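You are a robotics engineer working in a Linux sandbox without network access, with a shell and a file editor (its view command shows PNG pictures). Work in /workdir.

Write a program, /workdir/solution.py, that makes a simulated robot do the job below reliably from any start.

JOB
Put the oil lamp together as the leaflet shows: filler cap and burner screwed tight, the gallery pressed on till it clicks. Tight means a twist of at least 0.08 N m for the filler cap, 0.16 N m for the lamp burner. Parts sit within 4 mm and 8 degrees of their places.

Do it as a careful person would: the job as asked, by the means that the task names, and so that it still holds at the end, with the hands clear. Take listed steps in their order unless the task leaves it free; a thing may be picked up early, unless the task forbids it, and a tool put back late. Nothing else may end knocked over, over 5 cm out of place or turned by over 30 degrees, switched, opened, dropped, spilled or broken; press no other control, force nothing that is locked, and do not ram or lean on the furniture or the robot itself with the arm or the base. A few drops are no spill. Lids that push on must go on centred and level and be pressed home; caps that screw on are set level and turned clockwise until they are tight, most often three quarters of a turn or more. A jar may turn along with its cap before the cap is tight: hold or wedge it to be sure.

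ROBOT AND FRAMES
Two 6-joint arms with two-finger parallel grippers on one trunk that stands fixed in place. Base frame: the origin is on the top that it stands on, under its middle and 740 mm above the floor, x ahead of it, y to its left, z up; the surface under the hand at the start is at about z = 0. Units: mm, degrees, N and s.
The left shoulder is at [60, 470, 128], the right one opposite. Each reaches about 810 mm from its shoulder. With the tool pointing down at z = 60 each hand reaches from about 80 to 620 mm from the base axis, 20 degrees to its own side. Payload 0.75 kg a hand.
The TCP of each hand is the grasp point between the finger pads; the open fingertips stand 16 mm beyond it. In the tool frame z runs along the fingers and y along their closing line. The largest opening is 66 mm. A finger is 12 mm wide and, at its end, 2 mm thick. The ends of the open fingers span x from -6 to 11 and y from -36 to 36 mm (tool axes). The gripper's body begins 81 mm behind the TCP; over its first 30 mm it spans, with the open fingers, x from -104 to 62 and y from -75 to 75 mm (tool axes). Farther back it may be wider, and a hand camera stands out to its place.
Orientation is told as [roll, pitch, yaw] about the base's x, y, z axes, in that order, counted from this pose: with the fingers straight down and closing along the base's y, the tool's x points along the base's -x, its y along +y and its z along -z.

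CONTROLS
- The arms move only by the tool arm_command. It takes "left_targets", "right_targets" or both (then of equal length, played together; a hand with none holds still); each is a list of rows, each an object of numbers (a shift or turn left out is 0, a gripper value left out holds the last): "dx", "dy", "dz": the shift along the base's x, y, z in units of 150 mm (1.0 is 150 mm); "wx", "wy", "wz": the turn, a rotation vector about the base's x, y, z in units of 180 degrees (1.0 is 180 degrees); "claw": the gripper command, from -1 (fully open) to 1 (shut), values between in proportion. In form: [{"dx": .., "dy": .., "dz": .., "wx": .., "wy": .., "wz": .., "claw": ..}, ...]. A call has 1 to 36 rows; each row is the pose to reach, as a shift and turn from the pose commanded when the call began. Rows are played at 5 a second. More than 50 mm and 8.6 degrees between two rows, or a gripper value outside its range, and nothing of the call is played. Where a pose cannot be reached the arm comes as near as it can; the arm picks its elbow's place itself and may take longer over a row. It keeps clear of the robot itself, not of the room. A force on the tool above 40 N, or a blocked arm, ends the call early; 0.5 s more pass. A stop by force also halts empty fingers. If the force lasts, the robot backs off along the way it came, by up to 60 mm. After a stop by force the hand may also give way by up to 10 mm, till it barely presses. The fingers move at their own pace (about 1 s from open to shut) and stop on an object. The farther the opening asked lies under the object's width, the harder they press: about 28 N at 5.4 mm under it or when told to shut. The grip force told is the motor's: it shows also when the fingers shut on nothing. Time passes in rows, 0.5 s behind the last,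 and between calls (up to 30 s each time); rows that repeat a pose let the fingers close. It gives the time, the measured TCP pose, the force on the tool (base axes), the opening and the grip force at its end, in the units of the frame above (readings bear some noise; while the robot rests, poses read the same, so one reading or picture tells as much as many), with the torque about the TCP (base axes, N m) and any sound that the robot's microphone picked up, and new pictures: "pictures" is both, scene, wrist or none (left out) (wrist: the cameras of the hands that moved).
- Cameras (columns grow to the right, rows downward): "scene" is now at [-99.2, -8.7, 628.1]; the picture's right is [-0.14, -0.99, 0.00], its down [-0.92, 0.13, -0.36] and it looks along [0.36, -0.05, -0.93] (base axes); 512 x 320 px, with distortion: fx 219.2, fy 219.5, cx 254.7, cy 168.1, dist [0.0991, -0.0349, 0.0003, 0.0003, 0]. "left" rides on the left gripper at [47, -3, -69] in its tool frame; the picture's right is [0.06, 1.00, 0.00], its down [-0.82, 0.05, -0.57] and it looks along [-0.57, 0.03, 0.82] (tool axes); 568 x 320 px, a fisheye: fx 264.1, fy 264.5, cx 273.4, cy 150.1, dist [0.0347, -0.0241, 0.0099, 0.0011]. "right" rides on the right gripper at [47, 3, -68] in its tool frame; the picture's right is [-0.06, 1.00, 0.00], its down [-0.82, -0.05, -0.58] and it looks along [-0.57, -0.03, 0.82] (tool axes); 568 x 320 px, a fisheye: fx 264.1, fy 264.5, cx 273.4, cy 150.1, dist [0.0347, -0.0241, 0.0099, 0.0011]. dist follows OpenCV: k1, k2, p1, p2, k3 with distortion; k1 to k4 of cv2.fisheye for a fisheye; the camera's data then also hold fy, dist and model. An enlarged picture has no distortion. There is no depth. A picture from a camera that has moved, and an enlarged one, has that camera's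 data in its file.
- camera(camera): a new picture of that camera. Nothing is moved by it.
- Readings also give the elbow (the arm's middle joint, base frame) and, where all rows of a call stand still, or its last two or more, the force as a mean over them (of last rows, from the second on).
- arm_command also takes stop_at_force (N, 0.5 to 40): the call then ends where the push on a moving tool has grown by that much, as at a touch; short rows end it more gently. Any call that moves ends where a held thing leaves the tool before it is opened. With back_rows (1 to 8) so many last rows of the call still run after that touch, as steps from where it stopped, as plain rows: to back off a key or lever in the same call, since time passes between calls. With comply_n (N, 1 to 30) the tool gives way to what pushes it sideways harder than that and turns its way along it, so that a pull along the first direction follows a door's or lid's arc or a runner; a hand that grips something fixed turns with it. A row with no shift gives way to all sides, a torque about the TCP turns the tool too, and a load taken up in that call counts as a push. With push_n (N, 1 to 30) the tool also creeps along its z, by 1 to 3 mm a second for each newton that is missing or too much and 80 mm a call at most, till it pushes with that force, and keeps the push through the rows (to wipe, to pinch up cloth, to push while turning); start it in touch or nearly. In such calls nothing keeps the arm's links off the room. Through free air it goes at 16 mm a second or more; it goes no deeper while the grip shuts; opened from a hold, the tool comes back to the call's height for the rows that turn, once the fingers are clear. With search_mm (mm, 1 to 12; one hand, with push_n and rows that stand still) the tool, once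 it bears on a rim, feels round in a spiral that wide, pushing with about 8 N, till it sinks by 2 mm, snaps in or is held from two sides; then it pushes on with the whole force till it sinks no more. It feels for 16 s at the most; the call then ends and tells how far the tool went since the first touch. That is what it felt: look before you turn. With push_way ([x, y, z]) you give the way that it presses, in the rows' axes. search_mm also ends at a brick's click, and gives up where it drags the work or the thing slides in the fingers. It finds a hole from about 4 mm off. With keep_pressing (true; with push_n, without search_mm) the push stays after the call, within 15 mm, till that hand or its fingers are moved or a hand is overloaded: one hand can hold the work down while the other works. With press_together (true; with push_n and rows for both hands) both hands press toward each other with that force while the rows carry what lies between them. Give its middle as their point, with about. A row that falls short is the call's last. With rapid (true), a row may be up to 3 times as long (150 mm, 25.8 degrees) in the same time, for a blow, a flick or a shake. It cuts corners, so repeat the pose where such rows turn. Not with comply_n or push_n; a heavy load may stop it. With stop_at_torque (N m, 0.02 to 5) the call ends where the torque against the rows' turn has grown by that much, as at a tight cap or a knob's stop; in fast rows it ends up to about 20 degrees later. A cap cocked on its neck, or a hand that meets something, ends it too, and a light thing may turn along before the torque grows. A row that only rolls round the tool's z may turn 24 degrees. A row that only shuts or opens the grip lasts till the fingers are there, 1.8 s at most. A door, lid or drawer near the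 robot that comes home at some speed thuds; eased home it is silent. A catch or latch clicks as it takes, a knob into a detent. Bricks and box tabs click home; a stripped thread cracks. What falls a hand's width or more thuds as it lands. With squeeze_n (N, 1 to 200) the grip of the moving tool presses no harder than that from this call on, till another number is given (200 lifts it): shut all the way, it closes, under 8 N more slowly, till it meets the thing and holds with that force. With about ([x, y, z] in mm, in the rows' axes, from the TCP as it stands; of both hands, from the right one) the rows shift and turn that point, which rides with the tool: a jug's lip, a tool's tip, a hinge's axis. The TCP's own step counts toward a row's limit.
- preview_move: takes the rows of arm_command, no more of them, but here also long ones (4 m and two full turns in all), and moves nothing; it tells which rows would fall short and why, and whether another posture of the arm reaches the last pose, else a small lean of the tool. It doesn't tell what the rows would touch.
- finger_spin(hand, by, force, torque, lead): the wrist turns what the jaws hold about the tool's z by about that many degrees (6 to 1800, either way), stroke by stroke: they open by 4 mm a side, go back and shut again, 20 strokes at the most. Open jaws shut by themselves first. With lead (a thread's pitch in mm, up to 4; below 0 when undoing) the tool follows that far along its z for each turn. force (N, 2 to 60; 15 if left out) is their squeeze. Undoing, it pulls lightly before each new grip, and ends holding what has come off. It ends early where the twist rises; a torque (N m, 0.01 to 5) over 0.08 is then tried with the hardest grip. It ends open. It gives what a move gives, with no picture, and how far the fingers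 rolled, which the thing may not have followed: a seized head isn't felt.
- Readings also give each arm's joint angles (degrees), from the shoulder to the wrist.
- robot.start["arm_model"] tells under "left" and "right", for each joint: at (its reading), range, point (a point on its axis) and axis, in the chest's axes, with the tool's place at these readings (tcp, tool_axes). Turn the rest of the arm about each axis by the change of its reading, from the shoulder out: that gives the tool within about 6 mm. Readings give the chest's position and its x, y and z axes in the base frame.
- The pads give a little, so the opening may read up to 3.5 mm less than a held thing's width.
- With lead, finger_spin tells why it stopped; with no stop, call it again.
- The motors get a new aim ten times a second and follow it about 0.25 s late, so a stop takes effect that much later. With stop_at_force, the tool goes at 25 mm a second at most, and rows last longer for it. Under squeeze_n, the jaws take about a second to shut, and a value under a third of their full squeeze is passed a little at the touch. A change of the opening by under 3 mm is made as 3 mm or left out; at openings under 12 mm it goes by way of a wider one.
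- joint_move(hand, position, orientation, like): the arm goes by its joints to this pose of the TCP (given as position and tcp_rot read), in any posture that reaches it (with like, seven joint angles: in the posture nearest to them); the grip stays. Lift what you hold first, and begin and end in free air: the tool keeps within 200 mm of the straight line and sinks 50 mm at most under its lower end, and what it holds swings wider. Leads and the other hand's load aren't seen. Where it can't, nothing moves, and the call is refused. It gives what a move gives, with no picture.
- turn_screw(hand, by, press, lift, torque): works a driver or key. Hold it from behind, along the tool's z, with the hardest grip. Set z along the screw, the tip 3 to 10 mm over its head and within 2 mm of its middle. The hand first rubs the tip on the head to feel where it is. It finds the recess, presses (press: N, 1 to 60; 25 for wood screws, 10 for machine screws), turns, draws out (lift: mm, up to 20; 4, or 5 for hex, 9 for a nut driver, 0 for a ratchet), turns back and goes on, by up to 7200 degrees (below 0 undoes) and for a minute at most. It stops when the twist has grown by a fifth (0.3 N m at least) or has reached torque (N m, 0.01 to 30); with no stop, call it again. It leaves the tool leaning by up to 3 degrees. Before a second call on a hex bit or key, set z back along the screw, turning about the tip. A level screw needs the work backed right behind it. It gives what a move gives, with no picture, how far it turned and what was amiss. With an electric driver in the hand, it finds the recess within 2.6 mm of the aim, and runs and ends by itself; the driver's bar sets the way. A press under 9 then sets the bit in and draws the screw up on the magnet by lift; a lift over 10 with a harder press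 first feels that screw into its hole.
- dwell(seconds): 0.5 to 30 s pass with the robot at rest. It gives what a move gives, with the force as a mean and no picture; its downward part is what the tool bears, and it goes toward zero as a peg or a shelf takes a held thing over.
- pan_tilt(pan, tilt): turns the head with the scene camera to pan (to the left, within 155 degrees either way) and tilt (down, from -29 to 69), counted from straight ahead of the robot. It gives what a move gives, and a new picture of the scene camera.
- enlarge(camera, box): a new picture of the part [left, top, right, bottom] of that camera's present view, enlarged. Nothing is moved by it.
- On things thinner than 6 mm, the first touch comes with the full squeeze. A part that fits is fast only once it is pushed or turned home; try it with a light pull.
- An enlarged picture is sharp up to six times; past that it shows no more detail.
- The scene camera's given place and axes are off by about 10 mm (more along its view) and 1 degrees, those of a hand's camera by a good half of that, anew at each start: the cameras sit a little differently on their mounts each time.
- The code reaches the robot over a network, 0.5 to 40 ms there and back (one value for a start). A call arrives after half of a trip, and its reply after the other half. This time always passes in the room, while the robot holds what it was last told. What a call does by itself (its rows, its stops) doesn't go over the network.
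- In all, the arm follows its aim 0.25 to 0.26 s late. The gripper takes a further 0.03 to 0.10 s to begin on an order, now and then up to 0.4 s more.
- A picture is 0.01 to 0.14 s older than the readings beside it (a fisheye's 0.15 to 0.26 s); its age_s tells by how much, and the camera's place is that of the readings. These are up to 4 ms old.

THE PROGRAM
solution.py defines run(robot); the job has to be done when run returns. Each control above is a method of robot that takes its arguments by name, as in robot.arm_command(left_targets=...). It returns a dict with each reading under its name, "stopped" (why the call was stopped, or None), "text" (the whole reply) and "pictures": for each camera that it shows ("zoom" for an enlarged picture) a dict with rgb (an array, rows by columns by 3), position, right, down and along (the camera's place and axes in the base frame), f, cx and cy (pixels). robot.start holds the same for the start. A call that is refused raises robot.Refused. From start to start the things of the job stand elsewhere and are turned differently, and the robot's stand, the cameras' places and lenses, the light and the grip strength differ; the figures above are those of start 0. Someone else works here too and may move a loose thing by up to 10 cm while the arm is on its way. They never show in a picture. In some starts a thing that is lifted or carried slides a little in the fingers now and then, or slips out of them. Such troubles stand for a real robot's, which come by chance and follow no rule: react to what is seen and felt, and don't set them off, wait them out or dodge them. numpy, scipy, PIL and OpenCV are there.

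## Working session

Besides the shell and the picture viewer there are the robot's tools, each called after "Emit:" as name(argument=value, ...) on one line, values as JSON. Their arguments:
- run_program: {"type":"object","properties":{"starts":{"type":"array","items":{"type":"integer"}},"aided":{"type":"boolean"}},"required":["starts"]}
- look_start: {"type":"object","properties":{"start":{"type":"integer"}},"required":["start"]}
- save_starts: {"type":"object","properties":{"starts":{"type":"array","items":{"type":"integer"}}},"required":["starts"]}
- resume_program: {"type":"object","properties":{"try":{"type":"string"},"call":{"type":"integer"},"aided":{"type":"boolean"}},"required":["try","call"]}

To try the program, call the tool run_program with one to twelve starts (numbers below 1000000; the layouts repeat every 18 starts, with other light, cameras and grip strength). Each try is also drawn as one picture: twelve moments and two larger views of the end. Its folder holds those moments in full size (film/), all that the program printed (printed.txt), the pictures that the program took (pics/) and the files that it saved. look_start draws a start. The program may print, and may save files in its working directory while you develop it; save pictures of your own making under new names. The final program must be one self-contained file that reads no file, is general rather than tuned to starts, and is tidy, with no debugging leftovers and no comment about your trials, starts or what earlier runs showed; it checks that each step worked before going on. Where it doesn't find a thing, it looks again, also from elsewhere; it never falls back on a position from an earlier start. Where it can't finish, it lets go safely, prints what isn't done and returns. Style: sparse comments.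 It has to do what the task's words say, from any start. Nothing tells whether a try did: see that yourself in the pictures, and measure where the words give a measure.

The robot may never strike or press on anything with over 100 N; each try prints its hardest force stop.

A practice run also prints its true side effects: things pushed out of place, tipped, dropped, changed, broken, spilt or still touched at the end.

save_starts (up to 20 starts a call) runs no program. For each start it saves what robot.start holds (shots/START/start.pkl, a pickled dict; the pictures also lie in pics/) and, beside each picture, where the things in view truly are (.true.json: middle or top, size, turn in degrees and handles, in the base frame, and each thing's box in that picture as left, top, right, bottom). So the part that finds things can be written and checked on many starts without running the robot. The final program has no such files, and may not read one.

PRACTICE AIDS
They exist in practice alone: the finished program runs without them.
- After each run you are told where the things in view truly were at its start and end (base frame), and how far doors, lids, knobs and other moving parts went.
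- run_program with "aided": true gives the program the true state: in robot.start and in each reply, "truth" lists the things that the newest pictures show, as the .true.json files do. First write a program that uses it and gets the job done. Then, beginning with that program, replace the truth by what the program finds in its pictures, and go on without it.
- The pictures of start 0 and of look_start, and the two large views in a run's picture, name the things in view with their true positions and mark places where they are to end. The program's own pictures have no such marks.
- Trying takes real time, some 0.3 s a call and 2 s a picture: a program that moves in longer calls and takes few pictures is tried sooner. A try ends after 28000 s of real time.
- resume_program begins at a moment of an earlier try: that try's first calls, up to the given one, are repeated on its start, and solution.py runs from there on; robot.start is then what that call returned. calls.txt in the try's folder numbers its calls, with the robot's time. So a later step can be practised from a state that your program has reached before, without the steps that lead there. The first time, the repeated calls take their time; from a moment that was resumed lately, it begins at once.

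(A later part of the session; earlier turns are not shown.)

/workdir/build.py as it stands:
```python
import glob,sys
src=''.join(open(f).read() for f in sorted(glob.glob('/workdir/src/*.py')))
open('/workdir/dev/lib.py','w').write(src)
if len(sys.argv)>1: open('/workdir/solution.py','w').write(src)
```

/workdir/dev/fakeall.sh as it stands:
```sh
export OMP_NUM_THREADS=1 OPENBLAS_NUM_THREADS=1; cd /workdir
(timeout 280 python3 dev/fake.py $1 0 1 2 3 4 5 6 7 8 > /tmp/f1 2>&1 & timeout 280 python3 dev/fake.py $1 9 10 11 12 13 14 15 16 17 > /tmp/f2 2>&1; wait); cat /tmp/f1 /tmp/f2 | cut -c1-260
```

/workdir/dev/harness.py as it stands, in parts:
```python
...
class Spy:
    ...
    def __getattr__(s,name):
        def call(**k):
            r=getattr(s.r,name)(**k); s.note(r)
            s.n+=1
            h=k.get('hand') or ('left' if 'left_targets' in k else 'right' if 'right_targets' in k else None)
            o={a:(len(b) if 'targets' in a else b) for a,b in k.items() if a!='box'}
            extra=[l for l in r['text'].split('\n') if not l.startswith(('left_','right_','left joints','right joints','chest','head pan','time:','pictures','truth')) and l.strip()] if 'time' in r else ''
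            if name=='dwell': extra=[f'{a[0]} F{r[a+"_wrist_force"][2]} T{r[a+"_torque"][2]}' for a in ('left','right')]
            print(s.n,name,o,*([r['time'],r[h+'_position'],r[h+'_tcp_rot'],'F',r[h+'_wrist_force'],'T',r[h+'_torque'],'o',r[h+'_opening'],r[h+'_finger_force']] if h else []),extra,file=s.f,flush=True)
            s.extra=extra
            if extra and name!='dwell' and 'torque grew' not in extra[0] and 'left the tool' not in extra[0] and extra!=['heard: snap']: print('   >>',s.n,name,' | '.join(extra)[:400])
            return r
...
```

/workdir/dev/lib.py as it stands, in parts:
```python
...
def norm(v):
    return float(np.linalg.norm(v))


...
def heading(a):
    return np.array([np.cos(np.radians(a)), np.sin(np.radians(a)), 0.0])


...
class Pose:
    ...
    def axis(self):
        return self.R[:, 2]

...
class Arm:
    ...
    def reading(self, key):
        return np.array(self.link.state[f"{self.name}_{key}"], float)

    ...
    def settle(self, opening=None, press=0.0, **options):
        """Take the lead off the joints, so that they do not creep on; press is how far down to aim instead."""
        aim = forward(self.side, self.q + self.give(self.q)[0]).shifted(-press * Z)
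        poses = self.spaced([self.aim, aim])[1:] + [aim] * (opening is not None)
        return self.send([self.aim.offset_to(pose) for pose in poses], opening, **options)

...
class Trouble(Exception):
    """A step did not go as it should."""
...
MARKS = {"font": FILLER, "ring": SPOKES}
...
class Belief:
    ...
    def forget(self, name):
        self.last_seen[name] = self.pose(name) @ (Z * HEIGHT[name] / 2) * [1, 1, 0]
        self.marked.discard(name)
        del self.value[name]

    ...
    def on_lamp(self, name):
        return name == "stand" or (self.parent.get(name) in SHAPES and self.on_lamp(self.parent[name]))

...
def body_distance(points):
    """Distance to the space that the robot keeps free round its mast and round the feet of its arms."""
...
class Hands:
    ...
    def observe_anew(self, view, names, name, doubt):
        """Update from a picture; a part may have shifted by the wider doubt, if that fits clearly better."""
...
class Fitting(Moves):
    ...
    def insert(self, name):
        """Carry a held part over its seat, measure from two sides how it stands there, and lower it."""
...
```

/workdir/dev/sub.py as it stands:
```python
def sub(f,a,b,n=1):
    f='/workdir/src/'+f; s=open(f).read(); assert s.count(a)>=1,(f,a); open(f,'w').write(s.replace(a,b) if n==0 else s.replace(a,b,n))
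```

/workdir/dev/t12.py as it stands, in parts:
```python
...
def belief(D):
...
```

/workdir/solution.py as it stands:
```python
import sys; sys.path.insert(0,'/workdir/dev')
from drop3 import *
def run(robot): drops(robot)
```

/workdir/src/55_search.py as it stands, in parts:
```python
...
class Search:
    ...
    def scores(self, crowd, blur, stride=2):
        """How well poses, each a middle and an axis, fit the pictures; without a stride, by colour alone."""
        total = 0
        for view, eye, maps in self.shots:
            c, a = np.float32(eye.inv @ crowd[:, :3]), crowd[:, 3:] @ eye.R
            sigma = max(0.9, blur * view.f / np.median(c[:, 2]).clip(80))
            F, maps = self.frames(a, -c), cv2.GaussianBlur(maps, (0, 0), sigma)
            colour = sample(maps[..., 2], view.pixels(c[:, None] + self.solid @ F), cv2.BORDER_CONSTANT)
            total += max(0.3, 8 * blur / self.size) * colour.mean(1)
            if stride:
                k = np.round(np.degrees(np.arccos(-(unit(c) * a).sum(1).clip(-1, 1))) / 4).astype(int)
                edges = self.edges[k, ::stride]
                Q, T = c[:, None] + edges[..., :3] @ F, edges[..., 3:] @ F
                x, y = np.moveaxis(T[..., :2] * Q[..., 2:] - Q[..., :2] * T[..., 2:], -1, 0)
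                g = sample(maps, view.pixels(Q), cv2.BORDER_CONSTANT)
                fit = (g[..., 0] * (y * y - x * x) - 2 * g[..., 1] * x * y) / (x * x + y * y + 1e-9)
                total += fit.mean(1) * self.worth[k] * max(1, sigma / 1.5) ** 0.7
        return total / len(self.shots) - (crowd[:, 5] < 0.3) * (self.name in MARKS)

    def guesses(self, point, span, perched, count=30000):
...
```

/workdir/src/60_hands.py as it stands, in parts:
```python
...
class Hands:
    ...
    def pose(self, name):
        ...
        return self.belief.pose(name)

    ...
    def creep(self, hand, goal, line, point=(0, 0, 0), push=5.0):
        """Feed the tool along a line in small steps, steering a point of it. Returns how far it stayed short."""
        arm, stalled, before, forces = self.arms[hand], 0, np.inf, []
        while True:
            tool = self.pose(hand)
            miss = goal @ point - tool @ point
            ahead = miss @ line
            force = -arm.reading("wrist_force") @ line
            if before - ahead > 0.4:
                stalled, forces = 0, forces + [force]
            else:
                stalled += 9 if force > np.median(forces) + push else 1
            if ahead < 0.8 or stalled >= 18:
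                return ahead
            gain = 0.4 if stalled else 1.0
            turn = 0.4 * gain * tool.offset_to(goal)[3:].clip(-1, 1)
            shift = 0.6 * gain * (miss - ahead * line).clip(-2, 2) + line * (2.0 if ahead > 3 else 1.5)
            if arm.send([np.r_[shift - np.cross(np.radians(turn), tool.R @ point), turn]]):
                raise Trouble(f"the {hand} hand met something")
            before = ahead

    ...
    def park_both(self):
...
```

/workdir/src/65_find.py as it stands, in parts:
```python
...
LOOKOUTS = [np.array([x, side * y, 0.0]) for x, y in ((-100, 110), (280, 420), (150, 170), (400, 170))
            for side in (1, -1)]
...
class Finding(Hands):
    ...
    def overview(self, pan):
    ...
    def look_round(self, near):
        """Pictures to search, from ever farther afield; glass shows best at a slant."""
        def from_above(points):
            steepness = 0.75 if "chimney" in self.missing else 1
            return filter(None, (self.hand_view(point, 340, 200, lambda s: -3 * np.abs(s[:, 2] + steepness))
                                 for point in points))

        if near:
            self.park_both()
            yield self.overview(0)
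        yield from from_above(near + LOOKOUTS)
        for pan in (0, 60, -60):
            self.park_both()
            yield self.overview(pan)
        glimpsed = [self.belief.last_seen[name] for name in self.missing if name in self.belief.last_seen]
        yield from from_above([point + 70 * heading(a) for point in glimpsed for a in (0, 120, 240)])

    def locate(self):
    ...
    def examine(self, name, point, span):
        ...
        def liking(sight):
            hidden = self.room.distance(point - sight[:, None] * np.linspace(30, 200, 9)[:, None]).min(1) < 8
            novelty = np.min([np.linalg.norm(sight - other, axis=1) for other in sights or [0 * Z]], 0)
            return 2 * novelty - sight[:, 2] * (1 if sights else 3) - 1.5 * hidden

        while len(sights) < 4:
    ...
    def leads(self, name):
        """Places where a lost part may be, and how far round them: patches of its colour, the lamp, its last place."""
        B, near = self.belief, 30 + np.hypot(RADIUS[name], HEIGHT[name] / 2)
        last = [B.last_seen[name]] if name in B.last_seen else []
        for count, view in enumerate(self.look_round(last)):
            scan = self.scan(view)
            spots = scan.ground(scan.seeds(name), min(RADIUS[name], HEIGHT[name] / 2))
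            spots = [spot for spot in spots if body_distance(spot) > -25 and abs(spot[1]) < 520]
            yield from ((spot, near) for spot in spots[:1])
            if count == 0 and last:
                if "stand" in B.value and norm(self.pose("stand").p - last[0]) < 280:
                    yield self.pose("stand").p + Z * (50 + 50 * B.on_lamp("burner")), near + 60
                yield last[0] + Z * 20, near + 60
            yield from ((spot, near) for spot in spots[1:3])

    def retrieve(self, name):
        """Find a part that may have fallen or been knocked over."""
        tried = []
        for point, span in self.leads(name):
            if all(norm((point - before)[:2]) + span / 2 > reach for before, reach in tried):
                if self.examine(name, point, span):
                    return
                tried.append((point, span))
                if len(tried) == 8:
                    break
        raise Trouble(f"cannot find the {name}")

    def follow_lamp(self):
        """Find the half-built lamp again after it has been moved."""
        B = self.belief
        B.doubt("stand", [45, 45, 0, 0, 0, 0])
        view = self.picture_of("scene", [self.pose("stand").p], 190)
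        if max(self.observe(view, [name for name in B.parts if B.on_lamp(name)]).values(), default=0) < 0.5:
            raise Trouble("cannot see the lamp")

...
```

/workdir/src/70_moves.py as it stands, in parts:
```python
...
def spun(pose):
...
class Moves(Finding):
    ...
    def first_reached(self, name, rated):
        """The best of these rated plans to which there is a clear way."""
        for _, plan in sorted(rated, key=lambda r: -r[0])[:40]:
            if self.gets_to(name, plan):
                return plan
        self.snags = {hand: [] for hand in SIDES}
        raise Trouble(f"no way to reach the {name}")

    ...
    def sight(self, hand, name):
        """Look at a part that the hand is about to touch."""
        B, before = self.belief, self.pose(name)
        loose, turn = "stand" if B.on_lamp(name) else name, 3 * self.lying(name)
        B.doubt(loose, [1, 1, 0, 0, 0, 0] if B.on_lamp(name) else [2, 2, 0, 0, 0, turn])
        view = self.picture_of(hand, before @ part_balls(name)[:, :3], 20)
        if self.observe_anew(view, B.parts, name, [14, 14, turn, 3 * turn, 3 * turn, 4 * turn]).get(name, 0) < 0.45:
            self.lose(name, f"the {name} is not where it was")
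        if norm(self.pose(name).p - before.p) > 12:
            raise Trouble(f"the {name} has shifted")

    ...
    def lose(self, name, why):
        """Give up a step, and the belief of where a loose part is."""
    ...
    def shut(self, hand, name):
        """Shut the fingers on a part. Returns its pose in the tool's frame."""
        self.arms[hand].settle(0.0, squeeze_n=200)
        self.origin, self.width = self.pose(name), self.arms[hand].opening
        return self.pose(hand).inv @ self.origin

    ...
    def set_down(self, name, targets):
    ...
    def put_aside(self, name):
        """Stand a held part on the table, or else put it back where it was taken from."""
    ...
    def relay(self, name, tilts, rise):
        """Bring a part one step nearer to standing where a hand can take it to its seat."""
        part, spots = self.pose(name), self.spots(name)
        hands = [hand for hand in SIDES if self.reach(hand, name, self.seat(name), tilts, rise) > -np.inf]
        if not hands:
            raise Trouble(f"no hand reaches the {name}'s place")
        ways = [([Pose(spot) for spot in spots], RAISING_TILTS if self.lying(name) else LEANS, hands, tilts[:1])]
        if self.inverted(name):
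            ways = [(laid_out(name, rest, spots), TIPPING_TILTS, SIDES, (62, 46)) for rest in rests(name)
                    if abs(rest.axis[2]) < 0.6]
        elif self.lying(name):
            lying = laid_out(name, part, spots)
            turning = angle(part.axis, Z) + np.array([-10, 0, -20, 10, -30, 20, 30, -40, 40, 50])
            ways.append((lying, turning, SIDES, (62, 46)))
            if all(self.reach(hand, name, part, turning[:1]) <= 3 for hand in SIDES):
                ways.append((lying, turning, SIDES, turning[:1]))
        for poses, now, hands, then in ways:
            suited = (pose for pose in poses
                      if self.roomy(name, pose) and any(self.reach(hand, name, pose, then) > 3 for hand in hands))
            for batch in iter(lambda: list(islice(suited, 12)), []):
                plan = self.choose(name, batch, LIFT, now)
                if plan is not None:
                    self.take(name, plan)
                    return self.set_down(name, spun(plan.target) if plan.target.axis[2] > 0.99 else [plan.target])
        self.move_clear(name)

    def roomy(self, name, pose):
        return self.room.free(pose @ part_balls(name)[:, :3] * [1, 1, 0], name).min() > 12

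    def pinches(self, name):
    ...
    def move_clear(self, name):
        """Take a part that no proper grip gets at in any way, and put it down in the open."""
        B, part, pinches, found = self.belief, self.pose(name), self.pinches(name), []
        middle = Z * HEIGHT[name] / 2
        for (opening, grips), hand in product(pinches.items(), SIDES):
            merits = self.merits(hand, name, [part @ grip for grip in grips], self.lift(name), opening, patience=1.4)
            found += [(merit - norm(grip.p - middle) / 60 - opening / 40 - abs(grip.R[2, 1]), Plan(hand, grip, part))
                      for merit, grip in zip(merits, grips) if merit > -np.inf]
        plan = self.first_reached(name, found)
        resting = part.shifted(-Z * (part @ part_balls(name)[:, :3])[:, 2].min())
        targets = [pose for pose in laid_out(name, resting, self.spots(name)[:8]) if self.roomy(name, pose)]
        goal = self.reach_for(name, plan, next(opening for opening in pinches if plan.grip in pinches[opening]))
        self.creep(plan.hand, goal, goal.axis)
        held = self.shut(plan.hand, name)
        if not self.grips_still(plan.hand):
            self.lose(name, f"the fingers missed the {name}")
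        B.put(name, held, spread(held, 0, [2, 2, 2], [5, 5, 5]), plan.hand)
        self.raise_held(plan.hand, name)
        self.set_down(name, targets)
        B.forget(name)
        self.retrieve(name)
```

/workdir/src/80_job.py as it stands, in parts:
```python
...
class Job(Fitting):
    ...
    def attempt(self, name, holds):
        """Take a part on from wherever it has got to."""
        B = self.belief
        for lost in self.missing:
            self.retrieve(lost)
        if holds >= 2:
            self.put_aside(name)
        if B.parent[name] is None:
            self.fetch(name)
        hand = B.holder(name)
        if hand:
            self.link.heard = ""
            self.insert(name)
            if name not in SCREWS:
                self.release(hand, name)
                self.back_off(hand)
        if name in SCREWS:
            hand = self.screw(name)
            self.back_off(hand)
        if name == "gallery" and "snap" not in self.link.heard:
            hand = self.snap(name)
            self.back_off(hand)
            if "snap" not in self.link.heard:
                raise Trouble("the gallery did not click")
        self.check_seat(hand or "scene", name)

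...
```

```bash
cd /workdir && cat > /tmp/e.py <<'E'
import sys; sys.path.insert(0,'/workdir/dev')
from sub import sub
sub('55_search.py','''        return total / len(self.shots) - (crowd[:, 5] < 0.3) * (self.name in MARKS)
''','''        return total / len(self.shots) - (crowd[:, 5] < 0.3) * (self.name in MARKS) - (body_distance(crowd[:, :3]) < 5)
''')
sub('65_find.py','''        if near:
            self.park_both()
            yield self.overview(0)
        yield from from_above(near + LOOKOUTS)
        for pan in (0, 60, -60):
            self.park_both()
            yield self.overview(pan)
        glimpsed = [self.belief.last_seen[name] for name in self.missing if name in self.belief.last_seen]
        yield from from_above([point + 70 * heading(a) for point in glimpsed for a in (0, 120, 240)])
''','''        def about_each(points, radius):
            return [point + radius * heading(a) for point in points for a in (60, 180, 300)]

        if near:
            self.park_both()
            yield self.overview(0)
        yield from from_above(about_each(near, 100) + LOOKOUTS)
        for pan in (0, 60, -60):
            self.park_both()
            yield self.overview(pan)
        glimpsed = [self.belief.last_seen[name] for name in self.missing if name in self.belief.last_seen]
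        yield from from_above(about_each(glimpsed, 70))
''')
sub('65_find.py','''            return 2 * novelty - sight[:, 2] * (1 if sights else 3) - 1.5 * hidden
''','''            return 2 * novelty.clip(0, 0.3 + 0.3 * len(sights)) - sight[:, 2] * (1 if sights else 3) - 1.5 * hidden
''')
sub('65_find.py','''        for count, view in enumerate(self.look_round(last)):
''','''        lamp = [self.pose("stand").p for p in last if "stand" in B.value and norm(self.pose("stand").p - p) < 280]
        for count, view in enumerate(self.look_round(lamp + last)):
''')
sub('65_find.py','''body_distance(spot) > -25 and''','''body_distance(spot) > 0 and''')
sub('65_find.py','''            if count == 0 and last:
                if "stand" in B.value and norm(self.pose("stand").p - last[0]) < 280:
                    yield self.pose("stand").p + Z * (50 + 50 * B.on_lamp("burner")), near + 60
                yield last[0] + Z * 20, near + 60
''','''            if count == 0:
                yield from ((point + Z * (50 + 50 * B.on_lamp("burner")), near + 60) for point in lamp)
                yield from ((point + Z * 20, near + 60) for point in last)
''')
sub('65_find.py','''            if all(norm((point - before)[:2]) + span / 2 > reach for before, reach in tried):
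''','''            if all(norm((point - before)[:2]) > 30 or abs(span - reach) > 1 for before, reach in tried):
''')
sub('65_find.py','''len(tried) == 8:''','''len(tried) == 14:''')
sub('65_find.py','''    def follow_lamp(self):''','''    def find_anew(self, name):
        self.belief.forget(name)
        self.retrieve(name)

    def follow_lamp(self):''')
sub('70_moves.py','''        B.forget(name)
        self.retrieve(name)''','''        self.find_anew(name)''')
sub('70_moves.py','''        raise Trouble(f"no way to reach the {name}")''','''        self.lose(name, f"no way to reach the {name}")''')
sub('70_moves.py','''                    return self.set_down(name, spun(plan.target) if plan.target.axis[2] > 0.99 else [plan.target])
''','''                    self.set_down(name, spun(plan.target) if plan.target.axis[2] > 0.99 else [plan.target])
                    if name in ("cap", "gallery") and abs(part.axis[2]) < 0.9:
                        # From the side, these look much the same either way up.
                        self.find_anew(name)
                    return
''')
sub('80_job.py','''            self.put_aside(name)
        if B.parent[name] is None:''','''            self.put_aside(name)
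            self.find_anew(name)
        if B.parent[name] is None:''')
sub('60_hands.py','''            if ahead < 0.8 or stalled >= 18:''','''            if ahead < 0.8 or stalled >= 18 or force > np.median(forces) + push + 10:''')
sub('70_moves.py','''        self.arms[hand].settle(0.0, squeeze_n=200)
''','''        if norm(self.arms[hand].reading("wrist_force")) > 12:
            self.arms[hand].settle()
        self.arms[hand].settle(0.0, squeeze_n=200)
''')
E
python3 /tmp/e.py && python3 build.py && python3 dev/m2.py 370 048_28:196-199 048_21:198-201 && echo ok
```

```text
ok
```

View /workdir/pics/a.png

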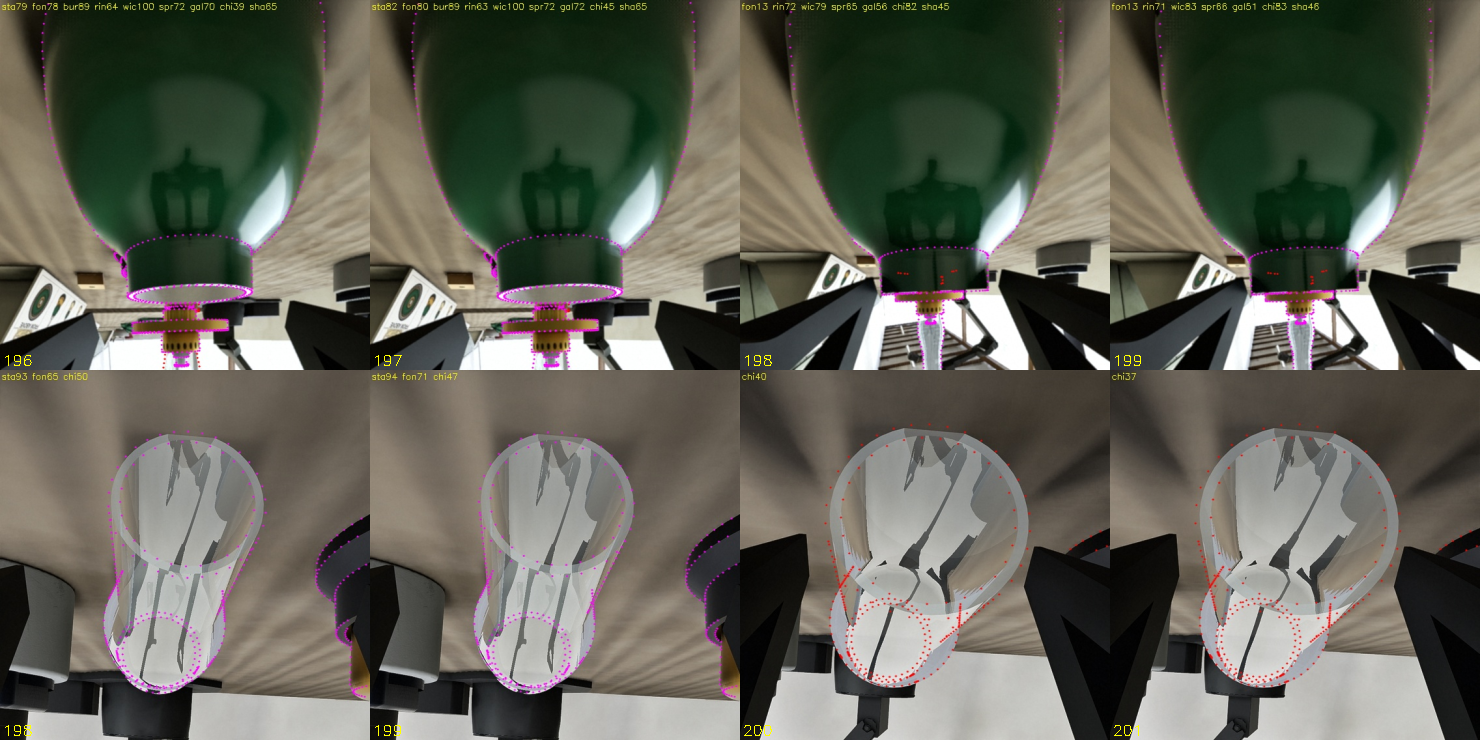

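```bash
cd /workdir && cat > /tmp/e.py <<'E'
import sys; sys.path.insert(0,'/workdir/dev')
from sub import sub
sub('70_moves.py','''        if self.observe_anew(view, B.parts, name, [14, 14, turn, 3 * turn, 3 * turn, 4 * turn]).get(name, 0) < 0.45:
''','''        shares = self.observe_anew(view, B.parts, name, [14, 14, turn, 3 * turn, 3 * turn, 4 * turn])
        if shares.get(name, 0) < (0.33 if name in ("chimney", "shade") else 0.45):
''')
s=open('/workdir/dev/harness.py').read()
s=s.replace("if not l.startswith(('left_','right_',","if not l.startswith(('stops so far','left_','right_',")
open('/workdir/dev/harness.py','w').write(s)
E
python3 /tmp/e.py && python3 build.py && printf "import sys; sys.path.insert(0,'/workdir/dev')\nfrom go import *\ndef run(robot): go(robot)\n" > solution.py && bash dev/fakeall.sh 11
```

```text
0 19s 1720 fon:L0 cap:R0x4e86 bur:R108 bur:R62 bur:R0x5e69 rin:L0 wic:R0 spr:R10 gal:R10+r0 chi:R30 sha:R60
1 36s 1747 fon:L10 cap:R0x5e75 bur:R70 bur:R0x5e50 rin:L0 wic:R10 spr:L0 gal:R10+l0 chi:R30 sha:R60
2 19s 1733 fon:L10 cap:R0x4e54 bur:R62 bur:R0x4e62 rin:L0 wic:L0 spr:L0 gal:R10+l0 chi:R30 sha:R60
3 18s 1749 fon:L0 cap:R0x4e47 bur:R108 bur:R62 bur:L0x5e89 rin:L0 wic:R20 spr:L0 gal:R20+l0 chi:R30 sha:R60
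4 14s 1647 fon:L10 cap:R0x5e83 bur:R62 bur:R0x4e61 rin:L10 wic:R10 spr:L10 gal:R10+r0 chi:L30 sha:R60
5 20s 1741 fon:L10 cap:L10 cap:R0x4e85 bur:R54 bur:R0x5e71 rin:L20 wic:R0 spr:L20 gal:R20+r0 chi:R30 sha:R60
6 16s 1815 fon:L0 cap:R0 cap:L0x5e82 bur:L108 bur:R62 bur:L0x5e61 rin:L10 wic:R40 spr:L30 gal:R30+l0 chi:L30 sha:R60
7 13s 1748 fon:L0 cap:R0 cap:L0x5e82 bur:R50 bur:L0x4e60 rin:L10 wic:L30 spr:L10 gal:L40+l0 chi:R40 sha:R60
8 14s 1796 fon:L0 cap:L0x4e88 bur:R108 bur:R62 bur:L0x5e86 rin:L0 wic:R20 spr:L20 gal:L20+l0 chi:L30 sha:R60
9 14s 1715 fon:L0 cap:L0x5e79 bur:L66 bur:L0x4e56 rin:L10 wic:R40 spr:L10 gal:L10+l0 chi:L50 sha:R60
10 14s 1618 fon:L0 cap:R0x5e79 bur:R62 bur:R0x4e55 rin:L10 wic:R10 spr:R10 gal:L10+l0 chi:R30 sha:R60
11 12s 1626 fon:L20 cap:R0x5e83 bur:R66 bur:R0x5e62 rin:L30 wic:R10 spr:R10 gal:R10+r0 chi:R40 sha:R60
12 12s 1674 fon:L20 cap:R0x4e85 bur:L66 bur:R0x5e72 rin:L30 wic:R0 spr:R0 gal:R0+r0 chi:R30 sha:R60
13 13s 1699 fon:L0 cap:L0x5e85 bur:R138 bur:R62 bur:L0x5e65 rin:L0 wic:L10 spr:L10 gal:R30+l0 chi:R40 sha:R60
14 13s 1596 fon:L0 cap:R0x5e78 bur:R62 bur:R0x5e54 rin:L10 wic:R10 spr:R40 gal:R10+r0 chi:R30 sha:R60
15 16s 1763 fon:L0 cap:R0x4e88 bur:R62 bur:R0x5e75 rin:L0 wic:L0 spr:R0 gal:R0+r0 chi:L30 sha:R60
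16 15s 1636 fon:L0 cap:R0x4e89 bur:R0x5e78 rin:L0 wic:R0 spr:R0 gal:R0+r0 chi:R30 sha:R60
17 23s 1747 fon:L0 cap:R0 cap:L0x4e112 bur:R66 bur:L0x5e99 rin:L0 wic:L0 spr:L20 gal:R30+l0 chi:L30 sha:R60
```

Emit:
run_program(starts=[144,145,146,147,148,149,150,151,152,153,154,155], aided=true)

```text
start 144: the program ran to its end; ended at 1230 s after 949 calls; force stops 0; side effects: none; picture: runs/049_start144/film.png
truly, at the start (base frame, mm): iron lamp stand middle [244.0, -6.0, 13.0], turned -98.0 degrees; brass lamp font middle [114.0, 200.0, 30.0], turned -25.0 degrees; shade ring middle [308.0, 244.0, 6.0], turned -100.0 degrees; round wick middle [99.0, -141.0, 13.0], turned -26.0 degrees; flame spreader middle [379.0, -199.0, 16.0], turned 174.0 degrees; glass chimney middle [92.0, -231.0, 75.0], turned -21.0 degrees; green lamp shade middle [352.0, -330.0, 44.0], turned 121.0 degrees; filler cap middle [367.0, -88.0, 8.0], turned 21.0 degrees; lamp burner middle [235.0, -176.0, 14.0], turned 160.0 degrees; chimney gallery middle [212.0, -393.0, 14.0], turned -97.0 degrees; drilled block middle [383.0, 80.0, 10.0], turned -90.0 degrees; oil lamp leaflet middle [554.0, 183.0, 133.0], turned -94.0 degrees
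truly, at the end (base frame, mm): iron lamp stand middle [245.0, -7.0, 13.0], turned -98.0 degrees; brass lamp font middle [246.0, -6.0, 40.0], turned -108.0 degrees; shade ring middle [246.0, -6.0, 92.0], turned 174.0 degrees; flame spreader middle [246.0, -5.0, 128.0], turned -134.0 degrees; glass chimney middle [246.0, -6.0, 184.0], turned 47.0 degrees; green lamp shade middle [247.0, -6.0, 133.0], turned 176.0 degrees; filler cap middle [230.0, -53.0, 62.0], turned -13.0 degrees; lamp burner middle [239.0, -6.0, 96.0], turned -88.0 degrees
c0.15 c0.16 b0.26 ~[420] the fingers missed the burner.
b0.32 b0.32 ~[857] the chimney caught on the way down.
The lamp is put together.
total 1197s, robot 1229.9, calls 949

start 145: the program ran to its end; ended at 1193 s after 886 calls; force stops 0; side effects: none; picture: runs/049_start145/film.png
truly, at the start (base frame, mm): iron lamp stand middle [175.0, 60.0, 13.0], turned -88.0 degrees; brass lamp font middle [-26.0, 303.0, 30.0], turned 95.0 degrees; shade ring middle [196.0, 338.0, 6.0], turned -83.0 degrees; round wick middle [354.0, -52.0, 13.0], turned -55.0 degrees; flame spreader middle [202.0, -69.0, 16.0], turned 84.0 degrees; glass chimney middle [-159.0, -80.0, 75.0], turned 72.0 degrees; green lamp shade middle [227.0, -208.0, 44.0], turned 96.0 degrees; filler cap middle [49.0, 68.0, 8.0], turned -126.0 degrees; lamp burner middle [22.0, -105.0, 14.0], turned -152.0 degrees; chimney gallery middle [30.0, -291.0, 14.0], turned -161.0 degrees; oil lamp leaflet middle [456.0, 340.0, 133.0], turned -92.0 degrees; drilled block middle [283.0, 180.0, 10.0], turned -90.0 degrees
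truly, at the end (base frame, mm): iron lamp stand middle [175.0, 60.0, 13.0], turned -88.0 degrees; brass lamp font middle [176.0, 61.0, 40.0], turned 169.0 degrees; shade ring middle [176.0, 61.0, 92.0], turned -115.0 degrees; round wick middle [176.0, 60.0, 119.0], turned -47.0 degrees; flame spreader middle [175.0, 61.0, 128.0], turned 124.0 degrees; glass chimney middle [176.0, 61.0, 184.0], turned 3.0 degrees; green lamp shade middle [175.0, 62.0, 133.0], turned 90.0 degrees; filler cap middle [127.0, 71.0, 62.0], turned -168.0 degrees; oil lamp leaflet middle [456.0, 340.0, 133.0], turned -92.0 degrees; drilled block middle [283.0, 180.0, 10.0], turned -90.0 degrees
c0.17 c0.20 ~[262] stopped in row 8 (right hand): the held thing left the tool.
b0.27 b0.27 ~[666] the gallery is not where it was.
The lamp is put together.
total 1175s, robot 1193.4, calls 886

start 146: the program ran to its end; ended at 483 s after 356 calls; force stops 0; side effects: none; picture: runs/049_start146/film.png
truly, at the start (base frame, mm): iron lamp stand middle [166.0, 43.0, 13.0], turned -88.0 degrees; brass lamp font middle [68.0, 289.0, 30.0], turned 86.0 degrees; shade ring middle [238.0, 289.0, 6.0], turned -92.0 degrees; round wick middle [-133.0, 53.0, 13.0], turned -58.0 degrees; flame spreader middle [25.0, 124.0, 16.0], turned -21.0 degrees; glass chimney middle [328.0, 20.0, 75.0], turned -177.0 degrees; green lamp shade middle [275.0, -266.0, 44.0], turned 145.0 degrees; filler cap middle [150.0, -97.0, 8.0], turned 52.0 degrees; lamp burner middle [323.0, -67.0, 14.0], turned 148.0 degrees; chimney gallery middle [38.0, -137.0, 14.0], turned -170.0 degrees; oil lamp leaflet middle [460.0, 273.0, 133.0], turned -90.0 degrees; drilled block middle [283.0,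 180.0, 10.0], turned -90.0 degrees
truly, at the end (base frame, mm): iron lamp stand middle [166.0, 42.0, 13.0], turned -88.0 degrees; brass lamp font middle [165.0, 43.0, 40.0], turned 35.0 degrees; shade ring middle [238.0, 289.0, 6.0], turned -92.0 degrees; round wick middle [-133.0, 53.0, 13.0], turned -58.0 degrees; flame spreader middle [25.0, 124.0, 16.0], turned -21.0 degrees; glass chimney middle [328.0, 20.0, 75.0], turned -177.0 degrees; green lamp shade middle [275.0, -266.0, 44.0], turned 145.0 degrees; filler cap middle [205.0, 72.0, 62.0], turned 13.0 degrees; lamp burner middle [323.0, -67.0, 14.0], turned 148.0 degrees; chimney gallery middle [38.0, -137.0, 14.0], turned -170.0 degrees; oil lamp leaflet middle [460.0, 273.0, 133.0], turned -90.0 degrees; drilled block middle [283.0, 180.0, 10.0], turned -90.0 degrees
c0.19 ~[192] the cap is not on its thread.
c0.16 ~[222] the cap is not on its thread.
c0.20 ~[250] the cap is not on its thread.
c0.28 ~[281] the cap is not on its thread.
c0.18 ~[309] the cap is not on its thread.
~[314] the cap has shifted.
c0.16 ~[348] the cap is not on its thread.
Giving up: the cap has shifted.
Not put on: cap, burner, ring, wick, spreader, gallery, chimney, shade.
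total 432s, robot 483.0, calls 356

start 147: the program ran to its end; ended at 1038 s after 802 calls; force stops 0; side effects: none; picture: runs/049_start147/film.png
truly, at the start (base frame, mm): iron lamp stand middle [234.0, 68.0, 13.0], turned -10.0 degrees; brass lamp font middle [185.0, 272.0, 30.0], turned 152.0 degrees; shade ring middle [384.0, 269.0, 6.0], turned -98.0 degrees; round wick middle [462.0, -13.0, 13.0], turned 112.0 degrees; flame spreader middle [380.0, 152.0, 16.0], turned -176.0 degrees; glass chimney middle [531.0, -45.0, 75.0], turned -143.0 degrees; green lamp shade middle [485.0, -220.0, 44.0], turned 176.0 degrees; filler cap middle [279.0, -64.0, 8.0], turned 146.0 degrees; lamp burner middle [296.0, -360.0, 14.0], turned -66.0 degrees; chimney gallery middle [350.0, -182.0, 14.0], turned 56.0 degrees; drilled block middle [433.0, 130.0, 10.0], turned -90.0 degrees; oil lamp leaflet middle [593.0, 242.0, 133.0], turned -90.0 degrees
truly, at the end (base frame, mm): iron lamp stand middle [234.0, 67.0, 13.0], turned -11.0 degrees; brass lamp font middle [235.0, 68.0, 40.0], turned 117.0 degrees; shade ring middle [235.0, 68.0, 92.0], turned -106.0 degrees; flame spreader middle [236.0, 68.0, 128.0], turned -178.0 degrees; glass chimney middle [235.0, 68.0, 184.0], turned -96.0 degrees; green lamp shade middle [236.0, 68.0, 133.0], turned -126.0 degrees; filler cap middle [212.0, 112.0, 62.0], turned 81.0 degrees; lamp burner middle [231.0, 74.0, 96.0], turned -146.0 degrees; chimney gallery middle [235.0, 68.0, 110.0], turned 115.0 degrees
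c0.21 c0.27 b0.30 b0.26 The lamp is put together.
total 1023s, robot 1037.9, calls 802

start 148: the program ran to its end; ended at 461 s after 350 calls; force stops 0; side effects: none; picture: runs/049_start148/film.png
truly, at the start (base frame, mm): iron lamp stand middle [315.0, -9.0, 13.0], turned -2.0 degrees; brass lamp font middle [190.0, 286.0, 30.0], turned -93.0 degrees; shade ring middle [390.0, 345.0, 6.0], turned -162.0 degrees; round wick middle [518.0, -97.0, 13.0], turned -116.0 degrees; flame spreader middle [437.0, 70.0, 16.0], turned 85.0 degrees; glass chimney middle [185.0, -99.0, 75.0], turned 0.0 degrees; green lamp shade middle [445.0, -316.0, 44.0], turned 104.0 degrees; filler cap middle [464.0, -74.0, 8.0], turned 97.0 degrees; lamp burner middle [292.0, -366.0, 14.0], turned -66.0 degrees; chimney gallery middle [62.0, -187.0, 14.0], turned 177.0 degrees; drilled block middle [433.0, 130.0, 10.0], turned -90.0 degrees; oil lamp leaflet middle [611.0, 270.0, 133.0], turned -90.0 degrees
truly, at the end (base frame, mm): iron lamp stand middle [316.0, -6.0, 13.0], turned -3.0 degrees; brass lamp font middle [317.0, -7.0, 40.0], turned -148.0 degrees; shade ring middle [390.0, 345.0, 6.0], turned -162.0 degrees; round wick middle [518.0, -97.0, 13.0], turned -116.0 degrees; flame spreader middle [437.0, 70.0, 16.0], turned 85.0 degrees; glass chimney middle [185.0, -99.0, 75.0], turned 0.0 degrees; green lamp shade middle [445.0, -316.0, 44.0], turned 104.0 degrees; filler cap middle [275.0, -34.0, 62.0], turned 113.0 degrees; lamp burner middle [292.0, -366.0, 14.0], turned -66.0 degrees; chimney gallery middle [62.0, -187.0, 14.0], turned 177.0 degrees
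c0.19 ~[201] the cap is not on its thread.
c0.15 ~[233] the cap is not on its thread.
c0.14 ~[265] the cap is not on its thread.
~[270] the cap has shifted.
c0.15 ~[302] the cap is not on its thread.
~[307] the cap has shifted.
c0.17 ~[341] the cap is not on its thread.
Giving up: the cap has shifted.
Not put on: cap, burner, ring, wick, spreader, gallery, chimney, shade.
total 436s, robot 461.0, calls 350

start 149: the program ran to its end; ended at 1052 s after 809 calls; force stops 0; side effects: none; picture: runs/049_start149/film.png
truly, at the start (base frame, mm): iron lamp stand middle [316.0, -46.0, 13.0], turned -89.0 degrees; brass lamp font middle [209.0, 153.0, 30.0], turned -19.0 degrees; shade ring middle [406.0, 272.0, 6.0], turned -10.0 degrees; round wick middle [441.0, -75.0, 13.0], turned -97.0 degrees; flame spreader middle [421.0, 104.0, 16.0], turned 43.0 degrees; glass chimney middle [218.0, -294.0, 75.0], turned 44.0 degrees; green lamp shade middle [490.0, -294.0, 44.0], turned 20.0 degrees; filler cap middle [463.0, 26.0, 8.0], turned 37.0 degrees; lamp burner middle [140.0, -124.0, 14.0], turned -91.0 degrees; chimney gallery middle [566.0, -143.0, 14.0], turned -123.0 degrees; drilled block middle [483.0, 80.0, 10.0], turned -90.0 degrees; oil lamp leaflet middle [641.0, 299.0, 133.0], turned -89.0 degrees
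truly, at the end (base frame, mm): iron lamp stand middle [316.0, -45.0, 13.0], turned -89.0 degrees; brass lamp font middle [316.0, -44.0, 40.0], turned -132.0 degrees; shade ring middle [315.0, -45.0, 92.0], turned -5.0 degrees; flame spreader middle [316.0, -44.0, 128.0], turned 37.0 degrees; glass chimney middle [315.0, -45.0, 184.0], turned 24.0 degrees; green lamp shade middle [316.0, -45.0, 133.0], turned 59.0 degrees; filler cap middle [282.0, -81.0, 62.0], turned -108.0 degrees; lamp burner middle [312.0, -50.0, 96.0], turned -35.0 degrees; chimney gallery middle [316.0, -44.0, 110.0], turned -67.0 degrees
c0.20 c0.16 b0.24 b0.24 The lamp is put together.
total 1045s, robot 1051.9, calls 809

start 150: the program ran to its end; ended at 1197 s after 939 calls; force stops 0; side effects: none; picture: runs/049_start150/film.png
truly, at the start (base frame, mm): iron lamp stand middle [363.0, 50.0, 13.0], turned -90.0 degrees; brass lamp font middle [140.0, 133.0, 30.0], turned -160.0 degrees; shade ring middle [466.0, 326.0, 6.0], turned -101.0 degrees; round wick middle [490.0, 31.0, 13.0], turned 174.0 degrees; flame spreader middle [568.0, 39.0, 16.0], turned 11.0 degrees; glass chimney middle [268.0, -129.0, 75.0], turned -107.0 degrees; green lamp shade middle [482.0, -237.0, 44.0], turned -154.0 degrees; filler cap middle [404.0, -92.0, 8.0], turned 34.0 degrees; lamp burner middle [206.0, -40.0, 14.0], turned 17.0 degrees; chimney gallery middle [315.0, -284.0, 14.0], turned 172.0 degrees; drilled block middle [483.0, 180.0, 10.0], turned -90.0 degrees; oil lamp leaflet middle [652.0, 328.0, 133.0], turned -90.0 degrees
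truly, at the end (base frame, mm): iron lamp stand middle [364.0, 48.0, 13.0], turned -90.0 degrees; brass lamp font middle [363.0, 49.0, 40.0], turned 119.0 degrees; shade ring middle [364.0, 49.0, 92.0], turned -174.0 degrees; round wick middle [364.0, 49.0, 119.0], turned 179.0 degrees; glass chimney middle [364.0, 49.0, 184.0], turned -99.0 degrees; green lamp shade middle [365.0, 49.0, 133.0], turned -87.0 degrees; filler cap middle [339.0, 93.0, 62.0], turned 84.0 degrees; lamp burner middle [356.0, 51.0, 96.0], turned -102.0 degrees
c0.17 c0.19 b0.24 ~[460] the fingers missed the burner.
b0.23 b0.30 ~[536] stopped in row 7 (left hand): the held thing left the tool.
The lamp is put together.
total 1154s, robot 1197.2, calls 939

start 151: the program ran to its end; ended at 1086 s after 801 calls; force stops 0; side effects: none; picture: runs/049_start151/film.png
truly, at the start (base frame, mm): iron lamp stand middle [368.0, 53.0, 13.0], turned -91.0 degrees; brass lamp font middle [156.0, 111.0, 30.0], turned 78.0 degrees; shade ring middle [394.0, 367.0, 6.0], turned 173.0 degrees; round wick middle [251.0, -141.0, 13.0], turned 10.0 degrees; flame spreader middle [308.0, 174.0, 16.0], turned -96.0 degrees; glass chimney middle [486.0, -80.0, 75.0], turned 97.0 degrees; green lamp shade middle [412.0, -274.0, 44.0], turned -15.0 degrees; filler cap middle [316.0, -79.0, 8.0], turned 13.0 degrees; lamp burner middle [176.0, -105.0, 14.0], turned -83.0 degrees; chimney gallery middle [528.0, 22.0, 14.0], turned 38.0 degrees; drilled block middle [483.0, 180.0, 10.0], turned -90.0 degrees; oil lamp leaflet middle [662.0, 320.0, 133.0], turned -90.0 degrees
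truly, at the end (base frame, mm): iron lamp stand middle [368.0, 51.0, 13.0], turned -92.0 degrees; brass lamp font middle [367.0, 51.0, 40.0], turned 111.0 degrees; shade ring middle [368.0, 50.0, 92.0], turned 97.0 degrees; round wick middle [368.0, 50.0, 119.0], turned 3.0 degrees; flame spreader middle [368.0, 50.0, 128.0], turned -133.0 degrees; glass chimney middle [368.0, 51.0, 184.0], turned 120.0 degrees; green lamp shade middle [369.0, 49.0, 133.0], turned -22.0 degrees; filler cap middle [350.0, 97.0, 62.0], turned 34.0 degrees; lamp burner middle [366.0, 44.0, 96.0], turned -16.0 degrees; chimney gallery middle [367.0, 51.0, 110.0], turned -1.0 degrees
c0.18 c0.21 b0.27 b0.26 The lamp is put together.
total 1035s, robot 1086.3, calls 801

start 152: the program ran to its end; ended at 1112 s after 870 calls; force stops 0; side effects: none; picture: runs/049_start152/film.png
truly, at the start (base frame, mm): iron lamp stand middle [282.0, 84.0, 13.0], turned -104.0 degrees; brass lamp font middle [229.0, 334.0, 30.0], turned -58.0 degrees; shade ring middle [413.0, 348.0, 6.0], turned -94.0 degrees; round wick middle [274.0, -322.0, 13.0], turned -137.0 degrees; flame spreader middle [300.0, -112.0, 16.0], turned -65.0 degrees; glass chimney middle [422.0, -28.0, 75.0], turned 95.0 degrees; green lamp shade middle [514.0, -144.0, 44.0], turned 80.0 degrees; filler cap middle [446.0, 33.0, 8.0], turned -125.0 degrees; lamp burner middle [392.0, -114.0, 14.0], turned 56.0 degrees; chimney gallery middle [169.0, -150.0, 14.0], turned -39.0 degrees; drilled block middle [433.0, 180.0, 10.0], turned -90.0 degrees; oil lamp leaflet middle [599.0, 248.0, 133.0], turned -89.0 degrees
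truly, at the end (base frame, mm): iron lamp stand middle [282.0, 83.0, 13.0], turned -104.0 degrees; brass lamp font middle [281.0, 83.0, 40.0], turned -147.0 degrees; shade ring middle [282.0, 84.0, 92.0], turned -108.0 degrees; round wick middle [281.0, 84.0, 119.0], turned -39.0 degrees; flame spreader middle [281.0, 83.0, 128.0], turned -95.0 degrees; glass chimney middle [281.0, 83.0, 184.0], turned 66.0 degrees; green lamp shade middle [282.0, 84.0, 133.0], turned 140.0 degrees; filler cap middle [239.0, 56.0, 62.0], turned 155.0 degrees; lamp burner middle [279.0, 90.0, 96.0], turned -159.0 degrees; chimney gallery middle [281.0, 83.0, 110.0], turned 8.0 degrees; drilled block middle [433.0, 180.0, 10.0], turned -90.0 degrees
c0.16 c0.31 ~[278] stopped in row 8 (right hand): the held thing left the tool.
b0.25 b0.25 The lamp is put together.
total 1126s, robot 1112.5, calls 870

start 153: the program ran to its end; ended at 1273 s after 983 calls; force stops 0; side effects: none; picture: runs/049_start153/film.png
truly, at the start (base frame, mm): iron lamp stand middle [456.0, 51.0, 13.0], turned -98.0 degrees; brass lamp font middle [299.0, 259.0, 30.0], turned -83.0 degrees; shade ring middle [466.0, 321.0, 6.0], turned -11.0 degrees; round wick middle [225.0, -222.0, 13.0], turned -151.0 degrees; flame spreader middle [312.0, 113.0, 16.0], turned 122.0 degrees; glass chimney middle [422.0, -143.0, 75.0], turned 9.0 degrees; green lamp shade middle [452.0, -273.0, 44.0], turned 106.0 degrees; filler cap middle [215.0, 70.0, 8.0], turned 150.0 degrees; lamp burner middle [338.0, -82.0, 14.0], turned 50.0 degrees; chimney gallery middle [290.0, 10.0, 14.0], turned 142.0 degrees; drilled block middle [483.0, 180.0, 10.0], turned -90.0 degrees; oil lamp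 leaflet middle [662.0, 320.0, 133.0], turned -90.0 degrees
truly, at the end (base frame, mm): iron lamp stand middle [425.0, 70.0, 13.0], turned -95.0 degrees; brass lamp font middle [425.0, 71.0, 40.0], turned 133.0 degrees; shade ring middle [425.0, 70.0, 92.0], turned -19.0 degrees; flame spreader middle [425.0, 70.0, 128.0], turned 102.0 degrees; glass chimney middle [424.0, 71.0, 184.0], turned -13.0 degrees; green lamp shade middle [424.0, 71.0, 133.0], turned 117.0 degrees; filler cap middle [391.0, 108.0, 62.0], turned 146.0 degrees; lamp burner middle [423.0, 78.0, 96.0], turned -163.0 degrees; chimney gallery middle [425.0, 71.0, 110.0], turned 151.0 degrees
c0.15 c0.16 ~[336] stopped in row 8 (left hand): the held thing left the tool.
~[375] stopped in row 7 (left hand): the held thing left the tool.
b0.24 b0.29 The lamp is put together.
total 1186s, robot 1273.5, calls 983

start 154: the program ran to its end; ended at 998 s after 772 calls; force stops 0; side effects: none; picture: runs/049_start154/film.png
truly, at the start (base frame, mm): iron lamp stand middle [313.0, 0.0, 13.0], turned -90.0 degrees; brass lamp font middle [102.0, 207.0, 30.0], turned 179.0 degrees; shade ring middle [270.0, 253.0, 6.0], turned 12.0 degrees; round wick middle [172.0, 66.0, 13.0], turned 39.0 degrees; flame spreader middle [430.0, -63.0, 16.0], turned 136.0 degrees; glass chimney middle [512.0, -79.0, 75.0], turned 130.0 degrees; green lamp shade middle [358.0, -221.0, 44.0], turned 89.0 degrees; filler cap middle [188.0, -2.0, 8.0], turned 23.0 degrees; lamp burner middle [131.0, -242.0, 14.0], turned -101.0 degrees; chimney gallery middle [139.0, -81.0, 14.0], turned 13.0 degrees; drilled block middle [433.0, 130.0, 10.0], turned -90.0 degrees; oil lamp leaflet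 middle [583.0, 286.0, 133.0], turned -88.0 degrees
truly, at the end (base frame, mm): iron lamp stand middle [314.0, 0.0, 13.0], turned -90.0 degrees; brass lamp font middle [314.0, 1.0, 40.0], turned 103.0 degrees; shade ring middle [315.0, 1.0, 92.0], turned -52.0 degrees; round wick middle [315.0, 1.0, 119.0], turned 16.0 degrees; flame spreader middle [315.0, 1.0, 128.0], turned 145.0 degrees; glass chimney middle [314.0, 1.0, 184.0], turned 152.0 degrees; green lamp shade middle [315.0, 2.0, 133.0], turned 82.0 degrees; filler cap middle [303.0, 50.0, 62.0], turned -10.0 degrees; chimney gallery middle [314.0, 1.0, 110.0], turned 36.0 degrees; oil lamp leaflet middle [583.0, 286.0, 133.0], turned -88.0 degrees
c0.15 c0.18 b0.25 b0.24 The lamp is put together.
total 956s, robot 998.1, calls 772

start 155: the program ran to its end; ended at 1156 s after 925 calls; force stops 0; side effects: none; picture: runs/049_start155/film.png
truly, at the start (base frame, mm): iron lamp stand middle [374.0, -63.0, 13.0], turned -89.0 degrees; brass lamp font middle [301.0, 133.0, 30.0], turned -86.0 degrees; shade ring middle [460.0, 227.0, 6.0], turned -81.0 degrees; round wick middle [462.0, -214.0, 13.0], turned 17.0 degrees; flame spreader middle [188.0, -85.0, 16.0], turned -172.0 degrees; glass chimney middle [579.0, -85.0, 75.0], turned 8.0 degrees; green lamp shade middle [402.0, -330.0, 44.0], turned 62.0 degrees; filler cap middle [233.0, 22.0, 8.0], turned -135.0 degrees; lamp burner middle [73.0, -149.0, 14.0], turned -72.0 degrees; chimney gallery middle [233.0, -227.0, 14.0], turned 165.0 degrees; drilled block middle [483.0, 80.0, 10.0], turned -90.0 degrees; oil lamp leaflet middle [656.0, 194.0, 133.0], turned -93.0 degrees
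truly, at the end (base frame, mm): iron lamp stand middle [375.0, -62.0, 13.0], turned -89.0 degrees; brass lamp font middle [376.0, -61.0, 40.0], turned -129.0 degrees; shade ring middle [376.0, -62.0, 92.0], turned -50.0 degrees; round wick middle [376.0, -61.0, 119.0], turned 54.0 degrees; flame spreader middle [376.0, -61.0, 128.0], turned -164.0 degrees; glass chimney middle [376.0, -61.0, 184.0], turned 28.0 degrees; green lamp shade middle [376.0, -61.0, 133.0], turned 87.0 degrees; filler cap middle [344.0, -100.0, 62.0], turned -145.0 degrees; chimney gallery middle [376.0, -61.0, 110.0], turned 125.0 degrees
c0.31 c0.15 b0.27 b0.26 ~[582] things have been moved.
~[805] the chimney caught on the way down.
The lamp is put together.
total 1165s, robot 1156.0, calls 925
```

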